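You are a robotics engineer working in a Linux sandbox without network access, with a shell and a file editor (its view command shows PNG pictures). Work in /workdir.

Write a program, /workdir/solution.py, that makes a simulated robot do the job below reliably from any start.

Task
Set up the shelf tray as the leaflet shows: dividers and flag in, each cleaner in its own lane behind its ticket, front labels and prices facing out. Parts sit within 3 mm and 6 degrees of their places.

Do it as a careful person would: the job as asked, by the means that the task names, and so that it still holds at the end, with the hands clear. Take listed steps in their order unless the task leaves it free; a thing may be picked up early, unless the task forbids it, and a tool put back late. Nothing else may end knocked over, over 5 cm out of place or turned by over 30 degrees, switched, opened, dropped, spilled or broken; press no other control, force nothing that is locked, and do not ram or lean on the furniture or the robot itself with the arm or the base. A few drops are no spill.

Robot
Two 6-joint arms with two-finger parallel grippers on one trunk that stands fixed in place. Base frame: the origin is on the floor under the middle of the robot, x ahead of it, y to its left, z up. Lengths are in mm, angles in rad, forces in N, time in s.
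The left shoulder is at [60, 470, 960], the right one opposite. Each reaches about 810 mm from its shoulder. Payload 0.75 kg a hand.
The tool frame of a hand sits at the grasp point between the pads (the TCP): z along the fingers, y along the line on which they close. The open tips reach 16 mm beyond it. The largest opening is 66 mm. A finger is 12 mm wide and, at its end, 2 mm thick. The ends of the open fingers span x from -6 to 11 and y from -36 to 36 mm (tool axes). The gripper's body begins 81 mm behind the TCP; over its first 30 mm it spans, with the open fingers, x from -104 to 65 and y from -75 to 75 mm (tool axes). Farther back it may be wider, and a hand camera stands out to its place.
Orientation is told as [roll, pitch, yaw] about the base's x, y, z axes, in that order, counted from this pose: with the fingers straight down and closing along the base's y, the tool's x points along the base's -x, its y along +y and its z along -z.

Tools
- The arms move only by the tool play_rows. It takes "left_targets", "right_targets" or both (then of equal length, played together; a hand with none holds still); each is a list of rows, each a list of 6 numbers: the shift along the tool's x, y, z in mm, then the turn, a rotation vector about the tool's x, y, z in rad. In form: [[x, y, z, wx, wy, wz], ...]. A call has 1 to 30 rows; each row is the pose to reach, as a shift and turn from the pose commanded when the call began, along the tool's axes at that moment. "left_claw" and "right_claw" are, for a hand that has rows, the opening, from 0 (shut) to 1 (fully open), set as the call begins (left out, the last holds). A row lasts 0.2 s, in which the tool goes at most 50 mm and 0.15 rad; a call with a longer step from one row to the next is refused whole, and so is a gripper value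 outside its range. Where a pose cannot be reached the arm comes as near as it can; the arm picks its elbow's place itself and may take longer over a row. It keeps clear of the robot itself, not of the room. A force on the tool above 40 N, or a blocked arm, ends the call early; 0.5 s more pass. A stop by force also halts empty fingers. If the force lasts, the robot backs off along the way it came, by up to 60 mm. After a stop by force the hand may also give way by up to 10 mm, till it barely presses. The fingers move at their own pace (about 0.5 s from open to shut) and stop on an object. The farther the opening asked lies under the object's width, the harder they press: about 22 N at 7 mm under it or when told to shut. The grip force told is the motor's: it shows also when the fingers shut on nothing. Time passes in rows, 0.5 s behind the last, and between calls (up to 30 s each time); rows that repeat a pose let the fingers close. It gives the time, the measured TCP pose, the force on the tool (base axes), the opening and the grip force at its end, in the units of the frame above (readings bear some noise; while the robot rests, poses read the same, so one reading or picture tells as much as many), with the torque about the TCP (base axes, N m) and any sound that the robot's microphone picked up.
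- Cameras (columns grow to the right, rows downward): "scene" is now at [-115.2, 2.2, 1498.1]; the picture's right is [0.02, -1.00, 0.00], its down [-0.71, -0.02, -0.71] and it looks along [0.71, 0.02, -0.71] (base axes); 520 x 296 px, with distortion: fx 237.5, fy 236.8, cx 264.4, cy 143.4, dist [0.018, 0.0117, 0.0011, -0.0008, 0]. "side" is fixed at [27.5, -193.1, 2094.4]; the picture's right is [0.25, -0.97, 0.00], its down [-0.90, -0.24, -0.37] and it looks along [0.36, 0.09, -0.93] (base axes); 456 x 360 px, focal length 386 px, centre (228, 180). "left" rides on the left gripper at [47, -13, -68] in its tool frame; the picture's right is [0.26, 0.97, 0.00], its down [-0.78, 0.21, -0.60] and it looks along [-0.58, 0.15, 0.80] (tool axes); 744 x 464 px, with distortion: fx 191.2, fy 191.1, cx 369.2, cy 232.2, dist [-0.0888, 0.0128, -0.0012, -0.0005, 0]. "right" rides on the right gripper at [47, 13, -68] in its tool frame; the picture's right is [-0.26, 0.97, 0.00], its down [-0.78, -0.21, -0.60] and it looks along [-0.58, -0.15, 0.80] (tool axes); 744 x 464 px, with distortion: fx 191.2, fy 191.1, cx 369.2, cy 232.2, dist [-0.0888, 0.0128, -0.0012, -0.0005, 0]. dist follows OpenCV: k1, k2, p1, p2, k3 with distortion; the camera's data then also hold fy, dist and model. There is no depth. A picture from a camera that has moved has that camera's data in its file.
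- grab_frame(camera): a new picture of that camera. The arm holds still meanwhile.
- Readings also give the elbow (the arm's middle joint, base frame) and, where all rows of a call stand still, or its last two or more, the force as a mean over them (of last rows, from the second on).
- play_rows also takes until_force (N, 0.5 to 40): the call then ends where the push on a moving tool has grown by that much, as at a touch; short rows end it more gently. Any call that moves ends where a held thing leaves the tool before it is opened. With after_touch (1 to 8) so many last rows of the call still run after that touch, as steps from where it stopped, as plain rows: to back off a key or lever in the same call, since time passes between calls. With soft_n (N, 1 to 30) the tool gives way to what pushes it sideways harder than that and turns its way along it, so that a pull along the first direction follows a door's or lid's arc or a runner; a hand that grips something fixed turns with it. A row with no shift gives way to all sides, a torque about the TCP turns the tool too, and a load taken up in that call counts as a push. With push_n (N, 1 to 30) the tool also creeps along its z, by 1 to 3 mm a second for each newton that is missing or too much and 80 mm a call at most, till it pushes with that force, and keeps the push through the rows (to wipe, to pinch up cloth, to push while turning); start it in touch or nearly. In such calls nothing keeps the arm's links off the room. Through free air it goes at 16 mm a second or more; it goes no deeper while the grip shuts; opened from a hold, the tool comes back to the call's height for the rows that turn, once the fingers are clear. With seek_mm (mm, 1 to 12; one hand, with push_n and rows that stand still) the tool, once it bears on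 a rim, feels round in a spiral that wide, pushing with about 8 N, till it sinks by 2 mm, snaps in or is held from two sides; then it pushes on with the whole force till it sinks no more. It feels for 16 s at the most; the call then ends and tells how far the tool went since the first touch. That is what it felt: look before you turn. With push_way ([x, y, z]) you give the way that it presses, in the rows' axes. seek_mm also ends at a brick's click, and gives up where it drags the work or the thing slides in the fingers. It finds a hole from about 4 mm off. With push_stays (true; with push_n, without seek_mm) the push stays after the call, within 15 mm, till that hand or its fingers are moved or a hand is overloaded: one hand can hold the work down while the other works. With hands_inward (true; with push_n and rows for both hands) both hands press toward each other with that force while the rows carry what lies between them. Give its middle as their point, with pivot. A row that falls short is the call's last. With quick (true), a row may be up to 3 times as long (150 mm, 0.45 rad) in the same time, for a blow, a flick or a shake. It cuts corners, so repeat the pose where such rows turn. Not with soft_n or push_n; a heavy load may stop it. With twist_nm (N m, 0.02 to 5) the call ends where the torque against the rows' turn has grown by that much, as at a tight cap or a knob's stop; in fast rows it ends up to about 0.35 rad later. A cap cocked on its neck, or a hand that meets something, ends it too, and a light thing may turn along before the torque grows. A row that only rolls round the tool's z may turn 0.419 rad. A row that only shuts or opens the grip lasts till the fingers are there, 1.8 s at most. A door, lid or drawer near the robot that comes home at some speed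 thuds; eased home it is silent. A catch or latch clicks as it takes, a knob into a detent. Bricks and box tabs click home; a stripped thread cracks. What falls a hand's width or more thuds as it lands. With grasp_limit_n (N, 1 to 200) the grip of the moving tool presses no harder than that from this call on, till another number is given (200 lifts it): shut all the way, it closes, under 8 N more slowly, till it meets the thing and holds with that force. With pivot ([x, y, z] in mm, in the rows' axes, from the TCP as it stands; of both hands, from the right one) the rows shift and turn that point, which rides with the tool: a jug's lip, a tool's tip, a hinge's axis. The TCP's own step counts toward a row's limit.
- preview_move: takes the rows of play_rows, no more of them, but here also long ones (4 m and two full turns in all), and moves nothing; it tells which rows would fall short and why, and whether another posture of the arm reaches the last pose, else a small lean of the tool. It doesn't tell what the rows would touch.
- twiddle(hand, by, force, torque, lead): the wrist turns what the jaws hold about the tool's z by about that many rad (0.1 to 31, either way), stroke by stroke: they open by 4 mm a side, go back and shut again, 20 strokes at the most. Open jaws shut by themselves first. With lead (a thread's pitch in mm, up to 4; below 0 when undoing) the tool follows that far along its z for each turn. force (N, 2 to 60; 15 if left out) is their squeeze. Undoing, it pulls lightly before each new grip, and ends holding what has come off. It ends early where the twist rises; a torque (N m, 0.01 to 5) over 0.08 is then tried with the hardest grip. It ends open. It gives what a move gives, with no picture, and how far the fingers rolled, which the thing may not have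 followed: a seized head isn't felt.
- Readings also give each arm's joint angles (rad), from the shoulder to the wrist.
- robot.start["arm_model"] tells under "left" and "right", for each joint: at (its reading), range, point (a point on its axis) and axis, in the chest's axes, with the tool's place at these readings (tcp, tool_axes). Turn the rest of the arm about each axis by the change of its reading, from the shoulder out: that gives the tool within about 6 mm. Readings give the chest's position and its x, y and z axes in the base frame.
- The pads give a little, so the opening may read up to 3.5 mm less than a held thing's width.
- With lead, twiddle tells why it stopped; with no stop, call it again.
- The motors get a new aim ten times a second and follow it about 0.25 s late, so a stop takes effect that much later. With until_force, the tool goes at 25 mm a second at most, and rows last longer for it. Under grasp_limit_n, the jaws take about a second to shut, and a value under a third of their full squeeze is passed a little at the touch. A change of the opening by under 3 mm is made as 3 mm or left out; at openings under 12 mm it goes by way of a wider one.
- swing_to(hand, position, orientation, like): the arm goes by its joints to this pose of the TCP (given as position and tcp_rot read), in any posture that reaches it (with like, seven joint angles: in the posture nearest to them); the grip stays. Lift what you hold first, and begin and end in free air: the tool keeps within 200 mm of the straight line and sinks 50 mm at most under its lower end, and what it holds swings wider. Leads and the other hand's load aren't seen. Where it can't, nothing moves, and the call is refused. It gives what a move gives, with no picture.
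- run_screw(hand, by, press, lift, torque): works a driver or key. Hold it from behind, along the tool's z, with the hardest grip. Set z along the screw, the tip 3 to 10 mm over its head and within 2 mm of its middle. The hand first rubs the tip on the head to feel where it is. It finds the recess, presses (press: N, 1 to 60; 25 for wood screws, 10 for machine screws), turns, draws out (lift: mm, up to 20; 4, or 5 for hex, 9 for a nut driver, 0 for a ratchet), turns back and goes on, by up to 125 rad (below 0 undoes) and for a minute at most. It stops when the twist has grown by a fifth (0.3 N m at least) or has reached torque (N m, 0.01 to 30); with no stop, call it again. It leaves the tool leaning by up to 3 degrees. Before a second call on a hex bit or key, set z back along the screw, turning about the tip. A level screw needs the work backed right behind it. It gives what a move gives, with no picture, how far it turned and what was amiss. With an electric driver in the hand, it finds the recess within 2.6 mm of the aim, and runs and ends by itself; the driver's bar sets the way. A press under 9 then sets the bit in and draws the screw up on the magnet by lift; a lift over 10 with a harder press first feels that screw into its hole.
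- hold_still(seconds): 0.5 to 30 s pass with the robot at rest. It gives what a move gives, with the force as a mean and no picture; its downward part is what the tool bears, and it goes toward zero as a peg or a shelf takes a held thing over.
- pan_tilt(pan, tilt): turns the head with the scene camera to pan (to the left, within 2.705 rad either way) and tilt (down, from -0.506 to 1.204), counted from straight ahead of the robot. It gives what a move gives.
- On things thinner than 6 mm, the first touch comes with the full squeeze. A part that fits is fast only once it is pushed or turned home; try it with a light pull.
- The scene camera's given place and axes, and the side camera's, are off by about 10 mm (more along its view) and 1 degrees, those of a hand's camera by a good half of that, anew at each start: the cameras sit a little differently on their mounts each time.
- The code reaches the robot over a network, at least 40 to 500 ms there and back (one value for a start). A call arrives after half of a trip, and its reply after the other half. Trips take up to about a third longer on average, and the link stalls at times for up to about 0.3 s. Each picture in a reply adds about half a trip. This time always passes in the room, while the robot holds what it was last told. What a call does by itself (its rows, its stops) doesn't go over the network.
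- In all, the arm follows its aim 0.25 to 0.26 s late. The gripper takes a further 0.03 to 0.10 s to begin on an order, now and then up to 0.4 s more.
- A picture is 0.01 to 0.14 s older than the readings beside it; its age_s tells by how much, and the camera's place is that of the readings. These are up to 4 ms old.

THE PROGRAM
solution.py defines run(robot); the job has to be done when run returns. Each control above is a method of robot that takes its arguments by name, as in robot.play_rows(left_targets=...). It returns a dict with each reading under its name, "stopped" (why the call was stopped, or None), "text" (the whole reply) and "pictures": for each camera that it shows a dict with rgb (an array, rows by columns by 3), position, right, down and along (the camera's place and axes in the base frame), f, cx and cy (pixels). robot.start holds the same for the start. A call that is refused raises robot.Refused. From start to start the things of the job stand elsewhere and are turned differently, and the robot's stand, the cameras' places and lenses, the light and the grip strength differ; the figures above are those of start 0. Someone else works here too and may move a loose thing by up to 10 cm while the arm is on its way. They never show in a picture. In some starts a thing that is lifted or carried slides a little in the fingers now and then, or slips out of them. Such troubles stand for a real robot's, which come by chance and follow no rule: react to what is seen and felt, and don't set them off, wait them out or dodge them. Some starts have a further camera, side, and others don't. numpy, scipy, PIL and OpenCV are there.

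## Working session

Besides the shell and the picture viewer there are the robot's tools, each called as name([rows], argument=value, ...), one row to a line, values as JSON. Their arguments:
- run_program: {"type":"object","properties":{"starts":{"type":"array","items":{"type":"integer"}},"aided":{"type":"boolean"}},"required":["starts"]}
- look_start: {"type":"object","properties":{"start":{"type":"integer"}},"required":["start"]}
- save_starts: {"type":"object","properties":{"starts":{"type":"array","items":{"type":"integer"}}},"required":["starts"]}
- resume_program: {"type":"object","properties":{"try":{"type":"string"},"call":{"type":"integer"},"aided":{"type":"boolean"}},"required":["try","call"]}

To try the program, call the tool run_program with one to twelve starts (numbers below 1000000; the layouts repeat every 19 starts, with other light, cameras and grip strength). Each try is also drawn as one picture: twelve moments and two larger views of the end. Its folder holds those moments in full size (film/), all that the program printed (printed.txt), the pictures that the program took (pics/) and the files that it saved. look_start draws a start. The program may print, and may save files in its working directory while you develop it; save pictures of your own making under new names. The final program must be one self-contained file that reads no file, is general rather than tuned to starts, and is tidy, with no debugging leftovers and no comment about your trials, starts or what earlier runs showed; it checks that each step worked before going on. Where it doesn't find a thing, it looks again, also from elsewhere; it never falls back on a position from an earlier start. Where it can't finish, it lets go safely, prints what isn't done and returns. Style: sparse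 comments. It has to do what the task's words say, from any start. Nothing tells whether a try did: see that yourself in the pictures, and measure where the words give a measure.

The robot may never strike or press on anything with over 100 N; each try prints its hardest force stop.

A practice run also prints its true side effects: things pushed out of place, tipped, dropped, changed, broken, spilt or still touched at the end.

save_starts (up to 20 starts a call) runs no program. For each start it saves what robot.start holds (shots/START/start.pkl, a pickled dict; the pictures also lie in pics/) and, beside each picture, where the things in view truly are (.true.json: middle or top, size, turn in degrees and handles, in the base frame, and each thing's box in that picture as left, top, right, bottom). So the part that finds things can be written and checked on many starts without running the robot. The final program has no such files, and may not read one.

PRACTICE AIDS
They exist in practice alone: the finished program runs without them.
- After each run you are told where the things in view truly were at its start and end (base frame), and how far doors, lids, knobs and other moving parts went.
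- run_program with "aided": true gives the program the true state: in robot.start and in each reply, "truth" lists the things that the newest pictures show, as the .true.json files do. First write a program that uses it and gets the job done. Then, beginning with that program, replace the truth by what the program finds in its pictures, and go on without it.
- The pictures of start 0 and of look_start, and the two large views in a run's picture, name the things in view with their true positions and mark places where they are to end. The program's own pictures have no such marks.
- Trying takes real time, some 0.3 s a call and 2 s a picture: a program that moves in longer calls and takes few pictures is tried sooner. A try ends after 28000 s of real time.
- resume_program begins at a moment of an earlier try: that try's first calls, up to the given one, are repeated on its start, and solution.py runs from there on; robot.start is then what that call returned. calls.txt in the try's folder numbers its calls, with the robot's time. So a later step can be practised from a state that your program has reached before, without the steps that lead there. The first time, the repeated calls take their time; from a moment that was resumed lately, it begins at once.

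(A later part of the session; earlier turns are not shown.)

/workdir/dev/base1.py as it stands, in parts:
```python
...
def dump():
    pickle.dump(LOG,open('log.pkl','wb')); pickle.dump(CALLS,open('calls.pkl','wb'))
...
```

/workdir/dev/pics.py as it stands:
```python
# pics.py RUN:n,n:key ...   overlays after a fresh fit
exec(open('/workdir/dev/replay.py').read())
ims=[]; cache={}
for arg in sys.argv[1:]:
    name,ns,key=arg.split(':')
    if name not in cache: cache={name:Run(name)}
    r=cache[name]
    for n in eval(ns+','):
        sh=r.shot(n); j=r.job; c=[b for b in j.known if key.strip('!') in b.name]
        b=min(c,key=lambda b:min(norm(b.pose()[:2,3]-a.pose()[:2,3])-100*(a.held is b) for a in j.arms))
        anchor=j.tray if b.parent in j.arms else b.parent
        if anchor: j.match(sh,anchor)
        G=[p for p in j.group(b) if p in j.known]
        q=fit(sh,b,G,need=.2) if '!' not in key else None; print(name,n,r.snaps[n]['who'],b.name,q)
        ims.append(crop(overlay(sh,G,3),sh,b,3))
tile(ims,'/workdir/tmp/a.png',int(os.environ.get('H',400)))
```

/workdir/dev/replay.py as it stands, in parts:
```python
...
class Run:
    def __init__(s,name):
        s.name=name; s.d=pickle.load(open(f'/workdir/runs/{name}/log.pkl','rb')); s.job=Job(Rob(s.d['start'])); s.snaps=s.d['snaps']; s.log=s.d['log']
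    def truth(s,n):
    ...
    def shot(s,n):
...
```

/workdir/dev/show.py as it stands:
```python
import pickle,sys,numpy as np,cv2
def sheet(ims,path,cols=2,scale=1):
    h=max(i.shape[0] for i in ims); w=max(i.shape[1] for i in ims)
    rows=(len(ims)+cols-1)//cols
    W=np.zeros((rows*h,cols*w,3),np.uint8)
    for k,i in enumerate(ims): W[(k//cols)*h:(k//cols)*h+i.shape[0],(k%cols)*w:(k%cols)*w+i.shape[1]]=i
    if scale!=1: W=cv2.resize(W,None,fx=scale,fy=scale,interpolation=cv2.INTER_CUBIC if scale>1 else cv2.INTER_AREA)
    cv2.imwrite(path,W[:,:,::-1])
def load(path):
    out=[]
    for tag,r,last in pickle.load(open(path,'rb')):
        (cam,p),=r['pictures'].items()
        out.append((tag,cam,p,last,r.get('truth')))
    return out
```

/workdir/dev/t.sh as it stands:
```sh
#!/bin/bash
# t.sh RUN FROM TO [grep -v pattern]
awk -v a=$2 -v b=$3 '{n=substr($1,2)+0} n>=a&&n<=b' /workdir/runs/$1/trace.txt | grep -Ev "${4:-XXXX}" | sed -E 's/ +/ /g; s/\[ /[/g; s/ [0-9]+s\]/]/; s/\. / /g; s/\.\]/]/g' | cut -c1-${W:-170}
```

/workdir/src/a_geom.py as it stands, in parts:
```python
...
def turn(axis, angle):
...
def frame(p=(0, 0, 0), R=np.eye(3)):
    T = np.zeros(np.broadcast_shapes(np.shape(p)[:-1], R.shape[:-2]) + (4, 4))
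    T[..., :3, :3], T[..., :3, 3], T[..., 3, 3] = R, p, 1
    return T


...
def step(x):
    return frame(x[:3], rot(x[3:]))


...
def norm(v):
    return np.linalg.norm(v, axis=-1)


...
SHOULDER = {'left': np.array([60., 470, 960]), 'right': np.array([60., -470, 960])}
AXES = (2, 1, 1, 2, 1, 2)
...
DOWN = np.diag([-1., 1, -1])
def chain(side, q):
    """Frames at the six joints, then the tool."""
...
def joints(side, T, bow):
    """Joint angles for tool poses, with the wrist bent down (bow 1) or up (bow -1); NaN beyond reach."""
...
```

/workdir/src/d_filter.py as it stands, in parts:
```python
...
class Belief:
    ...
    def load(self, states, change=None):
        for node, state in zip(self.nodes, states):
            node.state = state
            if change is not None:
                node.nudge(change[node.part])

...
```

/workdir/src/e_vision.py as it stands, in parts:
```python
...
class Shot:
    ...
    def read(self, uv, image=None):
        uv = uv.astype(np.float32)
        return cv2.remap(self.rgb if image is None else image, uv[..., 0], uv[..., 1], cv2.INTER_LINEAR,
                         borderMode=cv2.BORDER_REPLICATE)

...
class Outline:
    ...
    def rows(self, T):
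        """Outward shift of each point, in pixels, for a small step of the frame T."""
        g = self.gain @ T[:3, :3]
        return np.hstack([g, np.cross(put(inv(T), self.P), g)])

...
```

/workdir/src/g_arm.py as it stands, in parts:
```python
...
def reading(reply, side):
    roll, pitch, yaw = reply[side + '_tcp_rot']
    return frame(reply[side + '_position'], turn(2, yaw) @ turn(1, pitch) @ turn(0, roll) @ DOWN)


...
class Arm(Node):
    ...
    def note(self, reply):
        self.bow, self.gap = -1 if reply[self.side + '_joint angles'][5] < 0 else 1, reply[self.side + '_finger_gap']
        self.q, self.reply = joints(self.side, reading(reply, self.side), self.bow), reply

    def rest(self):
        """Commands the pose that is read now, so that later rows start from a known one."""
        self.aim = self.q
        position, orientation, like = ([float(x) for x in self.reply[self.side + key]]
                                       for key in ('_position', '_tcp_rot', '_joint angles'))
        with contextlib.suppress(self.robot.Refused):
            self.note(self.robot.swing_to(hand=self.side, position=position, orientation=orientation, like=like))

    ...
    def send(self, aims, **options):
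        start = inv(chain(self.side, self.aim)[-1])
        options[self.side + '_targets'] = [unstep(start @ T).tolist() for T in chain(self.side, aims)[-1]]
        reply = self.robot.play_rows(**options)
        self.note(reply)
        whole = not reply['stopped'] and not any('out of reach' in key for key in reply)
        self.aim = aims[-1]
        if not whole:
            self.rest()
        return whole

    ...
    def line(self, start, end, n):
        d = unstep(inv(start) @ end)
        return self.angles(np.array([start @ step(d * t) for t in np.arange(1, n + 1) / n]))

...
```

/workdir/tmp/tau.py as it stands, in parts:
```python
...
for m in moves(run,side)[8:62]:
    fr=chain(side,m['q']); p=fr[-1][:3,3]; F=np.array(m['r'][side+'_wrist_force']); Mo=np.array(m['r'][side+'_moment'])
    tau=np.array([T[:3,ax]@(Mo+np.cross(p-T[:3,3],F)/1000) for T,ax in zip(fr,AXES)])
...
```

View /workdir/tmp/a.png

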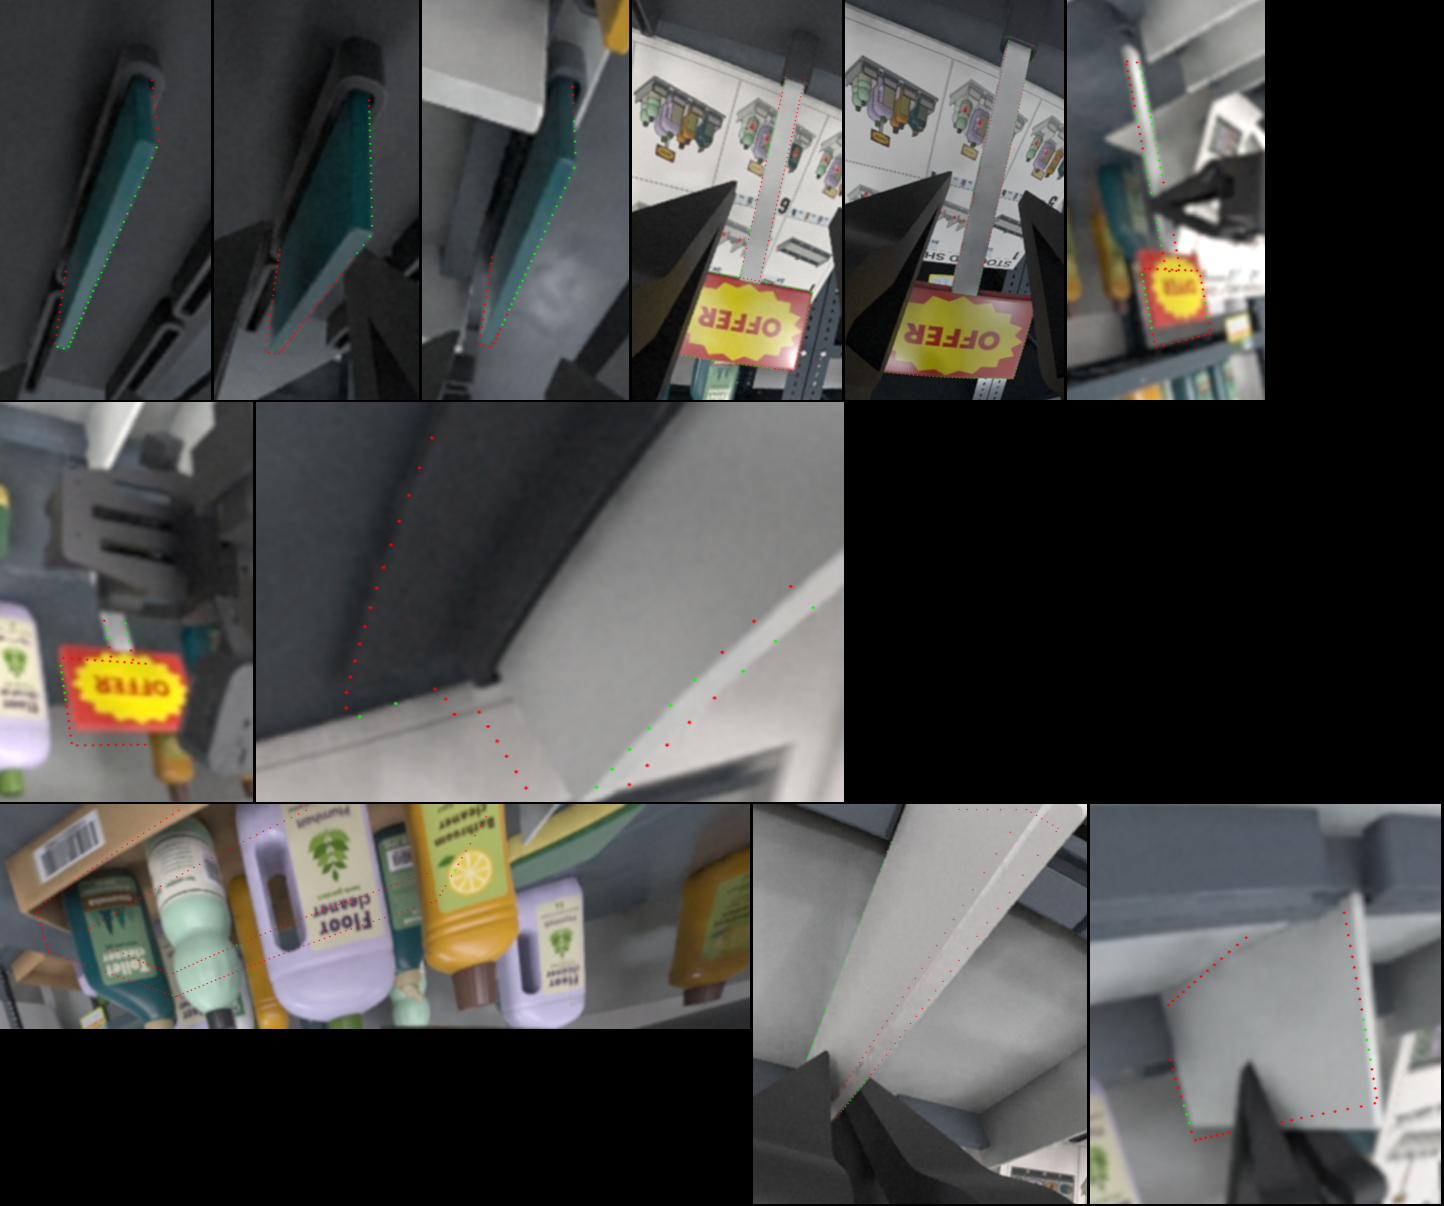

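```bash
cd /workdir && dev/t.sh 011_start7 37 56 "fit .* tray"; echo; dev/t.sh 011_start0 38 52 "fit .* tray"; echo;  dev/t.sh 011_start7 355 476 "fit .* tray|glide" | sed -E 's/\| tray true-bel/|/'
```

```text
[37 p13] fit R12 divider q=0.76 [3.3 -0.4 0.6 0.3 0.3 0.2]
[37 p13] inspect True vs place [2.7 -0.7 49.5 0.6 0 -0.1] sd [0.7 0.4 0.4 0.2 0.3 0.2] gap 2.9 true-bel [-1.2 0.4 -0.6 0.1] | tray true-bel [1.8 0.4 -0.1 0.1]
[38 p13] glide l [346.2 -13.8 980.3] miss [1.9 0.9 -4.9] [-0.8 0.5 0.2] F [7.9 -13.9 2.6] 
[39 p14] fit L13 divider q=0.7 [0.1 0 -0 -0 -0.2 -0 ]
[40 p15] fit R14 divider q=0.74 [-0.3 0.1 0.4 0.1 0.2 0.1]
[40 p15] inspect True vs place [-2.5 1.5 32.2 1 0.6 0 ] sd [0.6 0.3 0.3 0.2 0.3 0.2] gap 2.9 true-bel [-1.4 0.1 -1.2 0 ] | tray true-bel [1.8 0.4 -0.1 0 ]
[41 p15] glide l [346.3 -13.7 975.5] miss [-0 -0.1 -0.5] [0.1 -0.1 0.1] F [7.3 -14.2 1.1] 
[42 p15] glide l [346.3 -13.7 968 ] miss [-1 0.7 -0.5] [0.1 0.1 -0.2] F [-0.9 0.9 -1.6] T
[43 p15] glide l [346.3 -13.7 963 ] miss [-0.6 0.8 0 ] [0.1 -0.1 -0.2] F [2.9 -5.8 2.7] T
[44 p15] glide l [351.6 -14 962 ] miss [-1.5 0.4 5.7] [0.6 -0.2 -0.4] F [-5.2 10.6 -2.8] T
[45 p15] glide l [350.9 -14 951 ] miss [0.3 0.5 4.7] [0.6 -0.3 -0.3] F [2.8 -4.6 4.4] T
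[46 p15] glide l [349.8 -13.9 941 ] miss [3.3 0.6 8.8] [0.8 -0.9 -0.3] F [1.5 -1.8 6.2] T
[47 p16] fit L15 divider q=0.42 FAIL [0 0 0 0 -0 0]
[48 p17] fit R16 divider q=0.26 FAIL [0 -0 -0 -0 0 -0]
[48 p17] inspect False vs place [4.2 -0.1 6.9 -0.8 -0.8 0 ] sd [2.3 0.6 1.6 0.5 2 0.5] gap 2.9 true-bel [-2.3 1.1 -7 0 ] | tray true-bel [1.8 0.4 -0.1 0 ]
[49 p17] glide l [349.9 -13.9 977.9] miss [-0.4 0.8 2.5] [0.6 -0.2 -0.5] F [-4 7.8 -3.5] T
[50 p17] glide l [346.4 -13.7 979.9] miss [-0.2 -0.6 1.2] [0.4 -0.2 -0.4] F [0.4 0 -1.8] 
[51 p18] fit L17 divider q=0.62 [-3.5 -0.1 0.5 -0.1 4.5 -0.4]
[52 p19] fit R18 divider q=0.77 [-1.2 0.2 -0.6 0.1 1.9 0.3]
[52 p19] inspect True vs place [-8.1 -1 38.6 -0.4 6.2 0.2] sd [0.6 0.4 0.3 0.2 0.2 0.2] gap 2.9 true-bel [-1.9 0.8 -7.6 0.8] | tray true-bel [1.8 0.4 -0.1 0 ]
[53 p19] glide l [345 -13.7 975.4] miss [-0.5 0.8 -0.6] [-0.3 0.5 0.1] F [5.9 -13.7 0.5] 
[54 p19] glide l [345 -13.7 975 ] miss [-0.2 0.9 0.4] [-0.1 -0.1 0.1] F [3.7 -8.5 -0.4] 
[55 p19] glide l [345 -13.7 974.6] miss [-0.1 -1.2 1.2] [0.6 -0.2 -0.2] F [-2.2 4.8 -2.9] 
[56 p19] glide l [345 -13.7 974.2] miss [0.5 0.2 2.6] [0.2 -0.3 -0.2] F [-2.3 5 -1.5] 

[38 p13] fit R12 divider q=0.64 [-0.3 -0 -0.3 -0.1 0 0 ]
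[38 p13] inspect True vs place [0.6 -0.9 50 -0.3 -0 -0.2] sd [0.4 0.4 0.5 0.3 0.3 0.2] gap 3.0 true-bel [-0.2 2.3 -0 0.6] | tray true-bel [0.1 2.8 -0 0.4]
[39 p13] glide l [462.9 2.1 982.5] miss [-0.1 -0.6 -6.5] [-0.6 0.4 0.5] F [8.8 -13.7 1.8] 
[40 p14] fit L13 divider q=0.92 [0.1 0 0.1 0.1 -0.1 -0 ]
[41 p15] fit R14 divider q=0.64 [-0.3 -0 0.2 0 -0.1 0 ]
[41 p15] inspect True vs place [-4.3 0 30.9 0.8 0.3 0 ] sd [0.4 0.3 0.4 0.2 0.3 0.2] gap 3.0 true-bel [-0.4 2.1 -0.9 0.3] | tray true-bel [0.1 2.7 -0 0.4]
[42 p15] glide l [463.1 2.2 977.8] miss [-0.5 0.9 -0.6] [0.1 0.1 -0 ] F [9.5 -14.1 1.1] 
[43 p15] glide l [463.1 2.2 970.3] miss [0 -0.8 -4.1] [-0.4 0.1 0 ] F [0.3 -0.1 1.7] T
[44 p15] glide l [463.1 2.2 965.3] miss [0.5 -0.6 -0.1] [-0.2 -0.2 -0.1] F [9.4 -14 0.1] T
[45 p15] glide l [468.4 2.4 964.3] miss [-0.5 -3.8 5.4] [0.5 -0.7 -0.6] F [-8.8 11.6 1.3] T
[46 p15] glide l [467.7 2.4 953.3] miss [-2.1 -2.7 11.2] [0.8 -0.7 -0.8] F [-1.3 -0.7 -0.6] T
[47 p15] glide l [466.6 2.4 943.3] miss [-0.7 -5.5 20.8] [1.1 -2 -0.2] F [-1.7 -2.2 19.3] T
[48 p16] fit L15 divider q=0.19 FAIL [-0 0 0 -0 -0 0]
[49 p17] fit R16 divider q=0.45 FAIL [0 0 0 0 -0 0]
[49 p17] inspect False vs place [0.7 -6.9 20.2 -1.1 -1.9 -0.5] sd [2.3 0.6 1.8 0.5 2 0.4] gap 3.5 true-bel [-0.4 4.8 -4.3 2.8] | tray true-bel [0.1 2.7 -0 0.4]
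[50 p17] glide l [466.6 2.4 980.3] miss [-0.4 -1.5 -1 ] [-0.3 -0 0.1] F [-5.6 10.8 -2.3] T
[51 p17] glide l [463.1 2.2 982.3] miss [0.9 -0.1 0 ] [-0.2 0.1 -0.1] F [9.3 -15.4 1.3] 
[52 p18] fit L17 divider q=0.92 [2.3 0.1 1.1 0 -2.5 0.1]

[355 p119] fit L118 holder q=0.34 FAIL [0 -0 0 0 -0 -0]
[355 p119] fit L118 flag q=0.35 FAIL [-0 0 0 0 0 -0]
[360 p119] grip left 0 -> 13.0
[362 p119] pick True gap 13.0
[364 p119] go left [427 -24 1080] az-3 t55u ok [10.9 -1.6 11.9 -1 0.5 0.7] bow 1
[365 p120] fit R119 flag q=0.58 [-2.6 -0.2 0.1 -0 1.2 1.7]
[366 p121] fit L120 flag q=0.67 [-0.3 -2 0 -1.1 0 -0 ]
[366 p121] inspect True vs place [-0 -1 44.3 0.2 1.7 2.1] sd [0.5 0.8 2 0.3 0.2 0.3] gap 13.0 true-bel [3 -0 -16.6 -1 ] | [3.3 -0.6 -0.3 0.1]
[368 p122] fit R121 flag q=0.59 [0.3 0 -0.1 0 -0.4 -0 ]
[369 p123] fit L122 flag q=0.64 [-0.1 -0.1 0.1 -0 0 -0 ]
[369 p123] inspect True vs place [-0.3 -0.9 44.6 0 -0.3 -0 ] sd [0.5 0.7 1.9 0.2 0.2 0.4] gap 13.0 true-bel [4.4 0.4 -16.8 -0.9] | [3.4 -0.6 -0.3 0.1]
[377 p124] fit R123 flag q=0.51 [-6.1 0.1 0.1 0.1 3.2 0.1]
[378 p125] fit L124 flag q=0.54 [-0.1 0.3 0 0.1 0 -0 ]
[378 p125] inspect True vs place [-0.1 -1.5 16 -0.3 1.3 0.1] sd [0.5 0.5 1.9 0.2 0.2 0.5] gap 13.0 true-bel [3 0.7 -16.3 0 ] | [3.4 -0.6 -0.3 0.1]
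[380 p126] fit R125 flag q=0.62 [-8 0.2 0.1 0.1 3.9 -0.6]
[381 p127] fit L126 flag q=0.53 [-0.2 1 -0 0.4 0 -0 ]
[381 p127] inspect True vs place [-0.4 -1.7 15.7 -0.2 1.6 -0.9] sd [0.5 0.5 1.9 0.2 0.2 0.4] gap 13.0 true-bel [2.7 0.1 -15.9 1 ] | [3.4 -0.6 -0.3 0.1]
[384 p128] fit R127 flag q=0.61 [-0.5 0.1 -0.3 0 0.1 -0.3]
[385 p129] fit L128 flag q=0.56 [-0.2 0.1 0 0 0 -0 ]
[385 p129] inspect True vs place [-0.4 0.2 42.6 0.4 0.2 -0.3] sd [0.4 0.7 1.5 0.3 0.2 0.3] gap 13.0 true-bel [3.5 0.1 -15.8 1.4] | [3.4 -0.6 -0.3 0.1]
[391 p130] fit R129 flag q=0.66 [-5.4 -0 -0 0 2.8 -0.5]
[392 p131] fit L130 flag q=0.55 [-0.1 -0.2 -0 -0.1 -0 -0 ]
[392 p131] inspect True vs place [-0.1 -1.3 15.1 -0.4 1.1 -0.9] sd [0.5 0.6 2 0.3 0.2 0.3] gap 13.0 true-bel [2.4 0.1 -15.4 0.9] | [3.4 -0.6 -0.3 0.1]
[394 p132] fit R131 flag q=0.66 [-5.8 -0 -0.1 -0 2.5 -0.3]
[395 p133] fit L132 flag q=0.5 FAIL [0 0 0 -0 -0 0]
[395 p133] inspect True vs place [-0.1 -1.7 14.5 -0.2 0.7 -0.6] sd [0.5 1.1 2.4 0.5 0.2 0.3] gap 13.0 true-bel [3.4 0.8 -14.7 0.7] | [3.4 -0.6 -0.3 0.1]
[398 p134] fit R133 flag q=0.61 [-0.6 -0 0.1 0 0.3 -0.5]
[399 p135] fit L134 flag q=0.55 [-0.1 0.1 -0 0 0 -0 ]
[399 p135] inspect True vs place [-0.6 -0 43.2 -0.1 0.6 -0.3] sd [0.4 0.7 2.7 0.3 0.2 0.3] gap 13.0 true-bel [2.9 -0.6 -15.5 1.4] | [3.4 -0.6 -0.3 0.1]
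[405 p136] fit R135 flag q=0.66 [-5.5 -0.1 -0.2 -0.1 2.8 -0.3]
[406 p137] fit L136 flag q=0.53 [-0.1 0.2 0 0.1 0 -0 ]
[406 p137] inspect True vs place [-0.5 -1.9 14.3 -0.1 1 -0.9] sd [0.5 0.6 2.7 0.3 0.2 0.3] gap 13.0 true-bel [3.1 0.4 -14.5 2 ] | [3.5 -0.6 -0.2 0.1]
[408 p138] fit R137 flag q=0.63 [-5.1 -0.1 -0.2 -0 2.3 0.1]
[409 p139] fit L138 flag q=0.55 [-0.3 1.5 0 0.7 0.1 -0 ]
[409 p139] inspect True vs place [0.2 -0.7 14 0.5 0.5 -0.6] sd [0.4 0.6 2.7 0.3 0.2 0.3] gap 13.0 true-bel [3.4 0.4 -14.3 1.7] | [3.4 -0.5 -0.2 0.1]
[411 p139] lower False
[412 p139] go right [311 -250 1158] az60 t50u ok [-1.7 2.4 -6.3 0.3 -0.7 -0.9] bow 1
[413 p139] go left [424 -25 1080] az-2 t74u ok [-3.8 1.3 0.7 0.1 -0.3 -0 ] bow 1
[414 p140] fit R139 flag q=0.45 FAIL [0 0 -0 -0 -0 0]
[415 p141] fit L140 flag q=0.62 [-4.5 -1 -3.8 -0.5 2.4 -0.1]
[415 p141] inspect True vs place [-1.7 0.5 59.3 -0.4 2 -0 ] sd [1.5 0.8 1.8 0.3 0.5 0.5] gap 13.0 true-bel [3.2 -0.6 -10.6 1.1] | [3.5 -0.4 -0.3 0.1]
[418 p142] fit R141 flag q=0.46 FAIL [-0 -0 0 -0 0 0]
[419 p143] fit L142 flag q=0.6 [0.1 -0.1 -0.3 -0.1 -0 0.1]
[419 p143] inspect True vs place [1.8 0.3 45.7 0.4 -0.2 0.1] sd [1.6 0.9 2 0.3 0.6 0.6] gap 13.0 true-bel [3.4 0.2 -10.9 0.9] | [3.5 -0.4 -0.3 0.1]
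[427 p144] fit R143 flag q=0.5 FAIL [-0 -0 0 0 0 0]
[428 p145] fit L144 flag q=0.56 [1.1 0 0 -0 -0.5 0.1]
[428 p145] inspect True vs place [1.4 -0.9 45.4 -0.8 0.1 0.3] sd [1.8 1.1 2.3 0.3 0.7 0.7] gap 13.0 true-bel [3.1 0 -9.7 1.7] | [3.5 -0.4 -0.3 0.1]
[436 p146] fit R145 flag q=0.49 FAIL [0 0 0 -0 -0 -0]
[437 p147] fit L146 flag q=0.61 [1.4 -1 -1.5 -0.4 -0.6 0.1]
[437 p147] inspect True vs place [2.8 -0.8 43.2 -0.3 -0.9 -0 ] sd [1.8 1.1 1.9 0.3 0.6 0.8] gap 13.0 true-bel [2.6 -0.2 -7.5 1.1] | [3.6 -0.3 -0.3 0 ]
[443 p147] lower False
[444 p147] go right [263 -132 1218] az30 t35u ok [0.6 3.9 6.7 -0 0.5 -0.5] bow 1
[445 p147] go left [423 -25 1086] az-2 t75u ok [17.9 -0 1 0 3 0.1] bow 1
[446 p148] fit R147 flag q=0.33 FAIL [0 0 -0 -0 -0 0]
[447 p149] fit L148 flag q=0.55 [11.8 -1.2 0.4 -0.5 -5.3 -0.1]
[447 p149] inspect True vs place [1.2 -0.5 42 -0.2 -2.3 -0.1] sd [2 1.2 1.4 0.3 0.6 0.8] gap 13.0 true-bel [4 -0.5 -6.2 0.1] | [3.5 -0.4 -0.3 0 ]
[449 p150] fit R149 flag q=0.82 [1.8 0.4 -4.8 0.5 -1.4 -0.1]
[450 p151] fit L150 flag q=0.65 [-0.1 0 -0.8 0 0.3 0 ]
[450 p151] inspect True vs place [4.1 -0 36.5 1.3 -1.7 -0.3] sd [1.8 1.1 0.6 0.3 0.5 0.7] gap 13.0 true-bel [4.2 0.4 -1.8 0.4] | [3.5 -0.4 -0.3 0 ]
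[458 p152] fit R151 flag q=0.81 [-3.7 0.1 -0.6 0.2 1.7 0.1]
[459 p153] fit L152 flag q=0.61 [0.6 0.4 0.7 0.2 -0.5 0.2]
[459 p153] inspect True vs place [-0 0 0.7 0.8 0.3 -0.2] sd [1.8 0.8 0.5 0.3 0.5 0.7] gap 13.0 true-bel [4 0.3 -0.9 1.2] | [3.5 -0.4 -0.2 0 ]
[459 p153] lower True
[460 p153] grip left 40 -> 40.0
[463 p154] fit R153 flag q=0.88 [0.3 -0.7 0.1 0.4 -0.2 1 ]
[464 p155] fit L154 flag q=0.5 [-0.1 -1 0.3 -0.1 -0 -0.4]
[464 p155] RELEASED flag [-0 0.2 0 0.1 -0.1 0.2] true-bel [3.9 -0.1 -0.3 0.8] | [3.5 -0.3 -0.2 0.1]
[464 p155] PLAN toilet cleaner right [302 -511 1025] az27 t48u > [376 113 1033] az57 t48u goal true-bel [4.4 2.3 0.1 0.5] | [3.5 -0.3 -0.2 0.1]
[465 p155] go left [252 194 1090] az-30 t50u ok [1.1 1.5 -0.8 0 0.2 -1.1] bow 1
[466 p155] go right [302 -511 1073] az27 t48u ok [0.4 -0.4 -0.9 0.1 0.1 0.1] bow 1
[467 p156] fit R155 carton q=0.71 [0.6 -0.7 1.5 0 0 -0.3]
[467 p156] fit R155 toilet cleaner q=0.74 [-0.1 1.2 0.1 -0 -0 0.9]
[471 p157] fit R156 carton q=0.68 [0.3 -0.2 -0.1 -0 0 -0 ]
[471 p157] fit R156 toilet cleaner q=0.74 [-0.1 0.2 0.2 -0 0 0.1]
[474 p157] grip right 0 -> 24.1
[476 p157] pick True gap 23.8
```

```bash
cd /workdir
cat > tmp/plant.py <<'E'
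exec(open('/workdir/dev/replay.py').read())
out={}
for name in sys.argv[1:]:
    d=pickle.load(open(f'runs/{name}/log.pkl','rb')); cmd={}; rows=[]; gap={}
    for i,(n,a,r) in enumerate(d['log']):
        for side in ('left','right'):
            if n=='swing_to' and a['hand']==side:
                o=a['orientation']; cmd[side]=frame(a['position'],turn(2,o[2])@turn(1,o[1])@turn(0,o[0])@DOWN); R=None
            elif n=='play_rows' and side+'_targets' in a:
                R=np.array([cmd[side]@step(np.array(x)) for x in a[side+'_targets']]); cmd[side]=R[-1]
            else: continue
            bow=-1 if r[side+'_joint angles'][5]<0 else 1; T=reading(r,side); q=joints(side,T,bow); aim=joints(side,cmd[side],bow)
            J=np.array([np.r_[np.cross(F[:3,ax],T[:3,3]-F[:3,3])/1000,F[:3,ax]] for F,ax in zip(chain(side,q),AXES)])
            tau=J@np.r_[r[side+'_wrist_force'],r[side+'_moment']]
            rows.append(dict(i=i,side=side,q=q,aim=aim,tau=tau,path=None if R is None else joints(side,R,bow),gap=r[side+'_finger_gap'],t=r['time_s'],F=r[side+'_wrist_force'],qr=np.delete(r[side+'_joint angles'],2),claw=a.get(side+'_claw')))
    out[name]=rows
pickle.dump(out,open('tmp/plant.pkl','wb'))
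import matplotlib; matplotlib.use('Agg'); import matplotlib.pyplot as plt
f,ax=plt.subplots(4,6,figsize=(18,11))
for k,(name,side) in enumerate([(n,s) for n in list(out)[:2] for s in ('left','right')]):
    R=[r for r in out[name] if r['side']==side]; q=np.array([r['q'] for r in R]); lag=np.degrees(np.array([r['aim'] for r in R])-q); tau=np.array([r['tau'] for r in R])
    reach=norm((chain(side,q)[-1][:,:3,3]-SHOULDER[side])[:,:2])
    for j in range(6): ax[k,j].scatter(lag[:,j],tau[:,j],c=reach,s=5); ax[k,j].set_title(f'{name} {side} q{j+1}',fontsize=8)
plt.tight_layout(); plt.savefig('tmp/a.png',dpi=80)
E
OMP_NUM_THREADS=1 python3 tmp/plant.py 011_start0 011_start7 011_start5 011_start12
```

```text
Traceback (most recent call last):
  File "/workdir/tmp/plant.py", line 18, in <module>
    import matplotlib; matplotlib.use('Agg'); import matplotlib.pyplot as plt
    ^^^^^^^^^^^^^^^^^
ModuleNotFoundError: No module named 'matplotlib'
```

View /workdir/tmp/a.png

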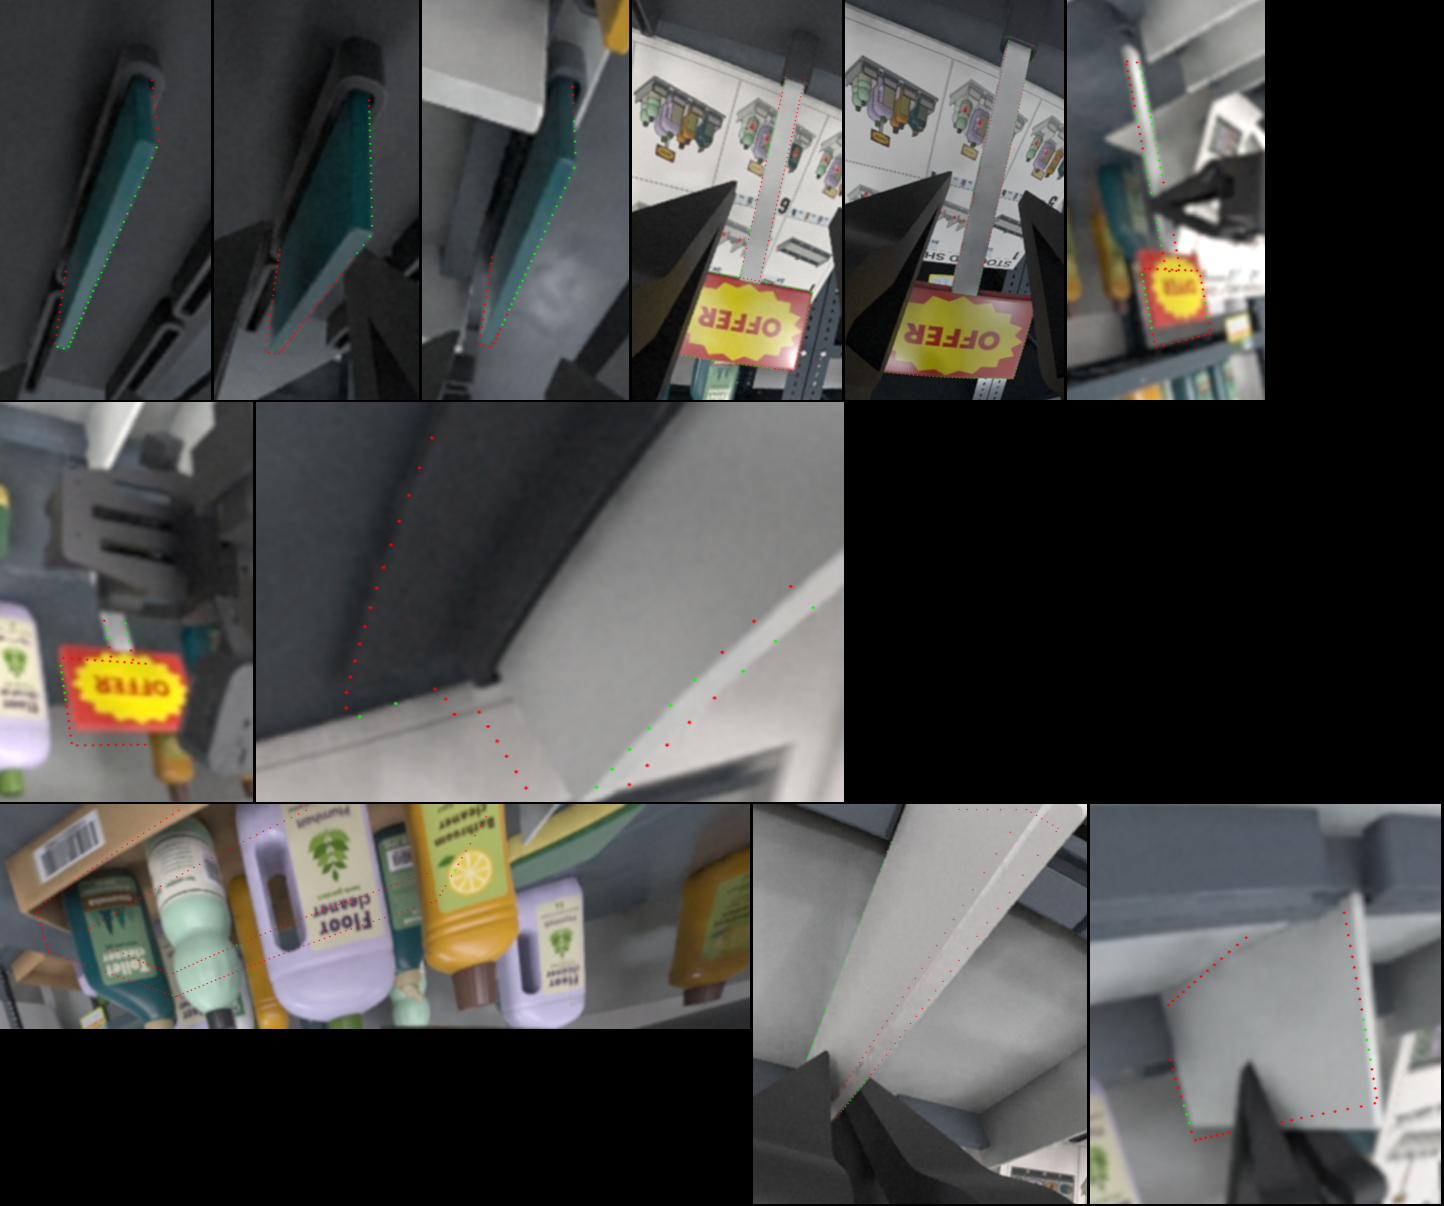

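```bash
cd /workdir && cat > dev/plot.py <<'E'
import cv2,numpy as np
def scatter(x,y,c=None,title='',size=(290,230)):
    w,h=size; im=np.full((h,w,3),255,np.uint8); x=np.asarray(x,float); y=np.asarray(y,float); ok=np.isfinite(x+y)
    (x0,x1),(y0,y1)=np.percentile(x[ok],[.3,99.7]),np.percentile(y[ok],[.3,99.7]); X=lambda v:int(8+(v-x0)/(x1-x0+1e-9)*(w-16)); Y=lambda v:int(h-16-(v-y0)/(y1-y0+1e-9)*(h-34))
    cv2.line(im,(X(0),0),(X(0),h),(200,200,200)); cv2.line(im,(0,Y(0)),(w,Y(0)),(200,200,200))
    c=np.zeros(len(x)) if c is None else np.asarray(c,float); col=cv2.applyColorMap(((c-c.min())/(np.ptp(c)+1e-9)*230+10).astype(np.uint8)[:,None],cv2.COLORMAP_TURBO)[:,0]
    for a,b,k in zip(x[ok],y[ok],col[ok]): cv2.circle(im,(X(a),Y(b)),1,k.tolist(),-1)
    cv2.putText(im,f'{title} y {y0:.2f}..{y1:.2f}',(2,11),0,.4,(0,0,0)); cv2.putText(im,f'x {x0:.2f}..{x1:.2f}',(2,h-3),0,.4,(0,0,0)); cv2.rectangle(im,(0,0),(w-1,h-1),(0,0,0)); return im
def grid(rows,path='/workdir/tmp/a.png'): cv2.imwrite(path,np.vstack([np.hstack(r) for r in rows]))
E
cat > tmp/plant2.py <<'E'
exec(open('/workdir/dev/lab.py').read()); from plot import *
out=pickle.load(open('tmp/plant.pkl','rb')); G=[]
for name,side in [('011_start0','left'),('011_start0','right'),('011_start7','left')]:
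    R=[r for r in out[name] if r['side']==side]; q=np.array([r['q'] for r in R]); lag=np.degrees(np.array([r['aim'] for r in R])-q); tau=np.array([r['tau'] for r in R])
    reach=norm((chain(side,q)[-1][:,:3,3]-SHOULDER[side])[:,:2])
    G.append([scatter(lag[:,j],tau[:,j],reach,f'{name[9:]}{side[0]} q{j+1}') for j in range(5)])
grid(G)
E
OMP_NUM_THREADS=1 python3 tmp/plant2.py
```

```text
(no output)
```

View /workdir/tmp/a.png

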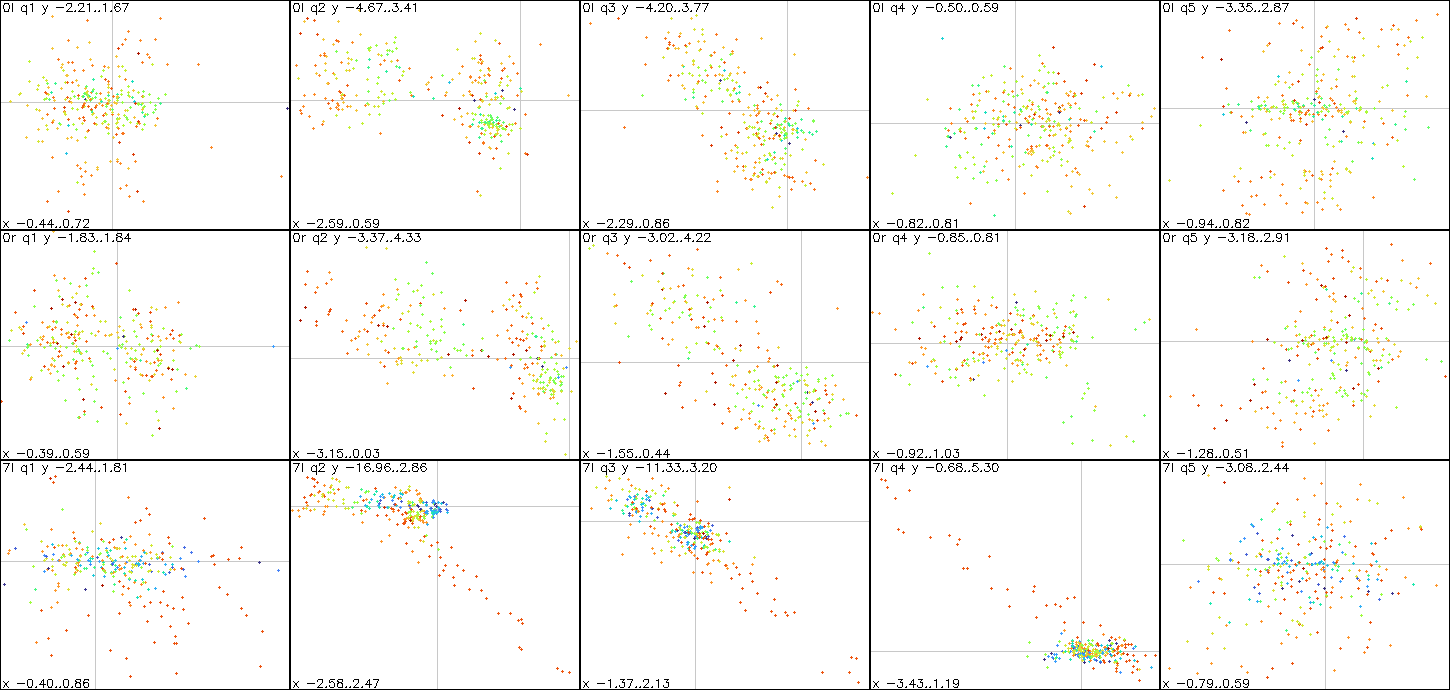

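```bash
cd /workdir && cat > tmp/plant3.py <<'E'
exec(open('/workdir/dev/lab.py').read())
out=pickle.load(open('tmp/plant.pkl','rb')); d=pickle.load(open('runs/011_start0/log.pkl','rb'))
R=[r for r in out['011_start0'] if r['side']=='left']
f=lambda v:' '.join(f'{x:5.2f}' for x in v)
for a,r in zip(R[14:40],R[15:41]):
    rep=d['log'][r['i']][2]
    print(r['i'],'daim',f(np.degrees(r['aim']-a['aim'])[:5]),'| dq',f(np.degrees(r['q']-a['q'])[:5]),'| lag',f(np.degrees(r['aim']-r['q'])),'| F',r['F'],rep['left_moment'],len(r['path']))
print(f(np.degrees(r['q'])),f(np.degrees(r['qr'])))
E
OMP_NUM_THREADS=1 python3 tmp/plant3.py | sed -E 's/ +/ /g'
```

```text
35 daim -17.12 40.30 -63.85 0.74 31.44 | dq -17.14 38.84 -63.24 0.84 31.08 | lag 0.07 -0.09 -1.62 0.09 0.66 0.28 | F [-7.5, 12.3, -3.6] [-0.08, -0.14, -0.09] 17
38 daim -0.70 -2.24 4.98 0.82 -2.56 | dq -0.50 0.12 3.27 0.56 -1.58 | lag -0.13 -2.45 0.09 0.35 -0.32 -0.24 | F [8.8, -13.7, 1.8] [0.08, 0.14, 0.08] 6
41 daim 0.32 -1.10 1.85 -0.16 -1.47 | dq 0.15 -1.53 2.75 -0.04 -1.96 | lag 0.04 -2.01 -0.81 0.24 0.17 -0.03 | F [9.5, -14.1, 1.1] [0.04, 0.13, 0.02] 4
42 daim -0.24 2.56 0.68 0.50 -0.80 | dq -0.12 1.01 0.22 0.39 -0.56 | lag -0.09 -0.46 -0.35 0.35 -0.07 0.11 | F [0.3, -0.1, 1.7] [0.1, 0.11, 0.1] 11
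43 daim 0.20 -2.21 0.98 0.14 -0.82 | dq 0.01 -0.28 0.82 0.28 -0.72 | lag 0.10 -2.40 -0.18 0.21 -0.18 0.04 | F [9.4, -14.0, 0.1] [0.11, 0.18, 0.07] 9
44 daim 0.47 3.07 -2.71 -0.41 0.22 | dq 0.21 0.73 -2.02 -0.09 0.16 | lag 0.37 -0.06 -0.87 -0.12 -0.11 0.77 | F [-8.8, 11.6, 1.3] [0.13, -0.17, 0.18] 9
45 daim -0.06 -2.28 3.54 0.35 -1.82 | dq -0.11 -1.07 3.00 0.27 -1.85 | lag 0.42 -1.27 -0.34 -0.04 -0.08 0.52 | F [-1.3, -0.7, -0.6] [-0.13, -0.06, 0.0] 12
46 daim -0.09 2.18 1.94 0.56 -1.59 | dq -0.39 -0.09 0.75 1.33 -1.21 | lag 0.72 1.00 0.85 -0.81 -0.46 -0.13 | F [-1.7, -2.2, 19.3] [0.29, 0.24, 0.23] 10
49 daim -0.00 -0.05 -8.20 -1.23 6.58 | dq 0.51 1.54 -6.51 -2.14 6.08 | lag 0.20 -0.59 -0.84 0.11 0.04 0.16 | F [-5.6, 10.8, -2.3] [-0.11, -0.14, -0.09] 11
50 daim -0.51 -2.78 1.98 0.09 -0.60 | dq -0.08 -0.85 0.96 -0.13 -0.12 | lag -0.23 -2.52 0.18 0.32 -0.44 -0.28 | F [9.3, -15.4, 1.3] [0.16, 0.01, 0.1] 6
53 daim 0.91 3.06 -2.92 -2.71 1.87 | dq 0.45 0.91 -1.62 -2.30 1.21 | lag 0.23 -0.38 -1.12 -0.08 0.22 0.36 | F [-7.6, 10.9, -2.8] [-0.09, -0.12, -0.07] 7
54 daim 0.23 -1.70 1.37 -0.40 -0.74 | dq 0.41 0.06 0.67 -0.80 -0.58 | lag 0.06 -2.14 -0.42 0.32 0.05 -0.05 | F [9.0, -14.6, 1.1] [0.11, 0.11, 0.04] 5
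55 daim -0.51 -0.55 -1.50 0.62 0.83 | dq -0.32 -0.60 -0.88 0.58 0.68 | lag -0.14 -2.08 -1.04 0.36 0.21 -0.11 | F [3.2, -4.5, -2.3] [0.01, 0.08, 0.0] 5
56 daim 0.42 2.63 1.29 -0.32 -0.62 | dq 0.16 0.69 0.94 -0.04 -0.53 | lag 0.12 -0.14 -0.69 0.09 0.12 0.34 | F [0.3, -1.6, 2.6] [0.17, 0.03, 0.09] 8
57 daim -0.28 -2.44 1.02 0.08 -0.98 | dq -0.08 -0.07 0.32 -0.03 -0.44 | lag -0.09 -2.51 0.01 0.19 -0.42 0.06 | F [9.9, -15.3, 0.2] [0.06, 0.17, 0.08] 9
58 daim 0.26 -0.08 1.10 0.32 -0.90 | dq 0.10 -0.47 1.58 0.07 -1.34 | lag 0.07 -2.12 -0.48 0.43 0.02 -0.26 | F [8.0, -14.1, 1.1] [0.1, 0.15, 0.09] 5
59 daim 0.47 3.02 -2.19 -0.47 0.53 | dq 0.36 1.58 -2.08 -0.14 0.78 | lag 0.18 -0.68 -0.59 0.10 -0.23 0.12 | F [-7.3, 11.4, -2.4] [-0.01, -0.05, 0.01] 9
60 daim -0.06 -2.29 3.11 0.57 -2.18 | dq 0.09 -0.89 3.10 0.31 -2.36 | lag 0.03 -2.08 -0.58 0.36 -0.05 -0.17 | F [6.0, -11.2, 0.0] [0.08, 0.16, 0.07] 9
61 daim -0.35 0.19 2.16 0.30 -1.73 | dq -0.07 -0.26 2.38 0.41 -2.16 | lag -0.25 -1.62 -0.80 0.25 0.38 -0.17 | F [8.7, -12.9, 2.2] [0.12, 0.21, 0.1] 7
64 daim 0.00 0.00 0.00 0.00 -0.00 | dq -0.17 -0.04 -0.31 0.12 0.52 | lag -0.08 -1.59 -0.50 0.13 -0.14 -0.06 | F [-1.6, 3.9, -2.9] [-0.18, -0.03, -0.11] 3
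65 daim 0.00 0.22 -3.54 -0.41 2.85 | dq -0.05 0.07 -2.66 -0.16 2.11 | lag -0.03 -1.43 -1.37 -0.12 0.60 0.46 | F [-0.3, 2.3, -2.9] [-0.05, -0.13, -0.09] 6
66 daim 0.20 2.54 -8.90 -0.71 6.67 | dq 0.11 1.48 -9.27 -0.98 7.07 | lag 0.06 -0.37 -1.00 0.15 0.20 0.17 | F [-7.5, 11.8, -2.8] [-0.1, -0.14, -0.05] 7
69 daim 29.91 -44.52 49.17 -68.36 -21.90 | dq 29.79 -43.31 48.33 -67.88 -21.56 | lag 0.17 -1.59 -0.17 -0.32 -0.14 0.09 | F [7.4, -4.1, 2.9] [0.14, 0.08, -0.1] 17
105 daim -8.85 -1.73 26.04 68.98 -17.06 | dq -8.39 -2.03 26.13 67.98 -17.29 | lag -0.29 -1.29 -0.26 0.67 0.09 -0.76 | F [7.0, -3.8, 0.1] [0.01, 0.16, 0.09] 15
107 daim -0.08 3.16 1.12 1.42 -1.57 | dq -0.22 2.08 0.93 1.71 -1.27 | lag -0.14 -0.20 -0.07 0.38 -0.22 -0.22 | F [-0.5, 0.5, 2.4] [-0.09, 0.01, -0.02] 6
108 daim 0.39 0.71 2.52 2.14 -3.73 | dq 0.03 0.73 2.70 2.74 -3.77 | lag 0.23 -0.22 -0.25 -0.22 -0.17 0.17 | F [-0.2, 0.2, 2.9] [0.06, 0.13, 0.11] 5
-36.74 5.75 110.86 33.98 38.71 -57.71 36.73 5.79 110.81 -33.92 38.67 57.58
```

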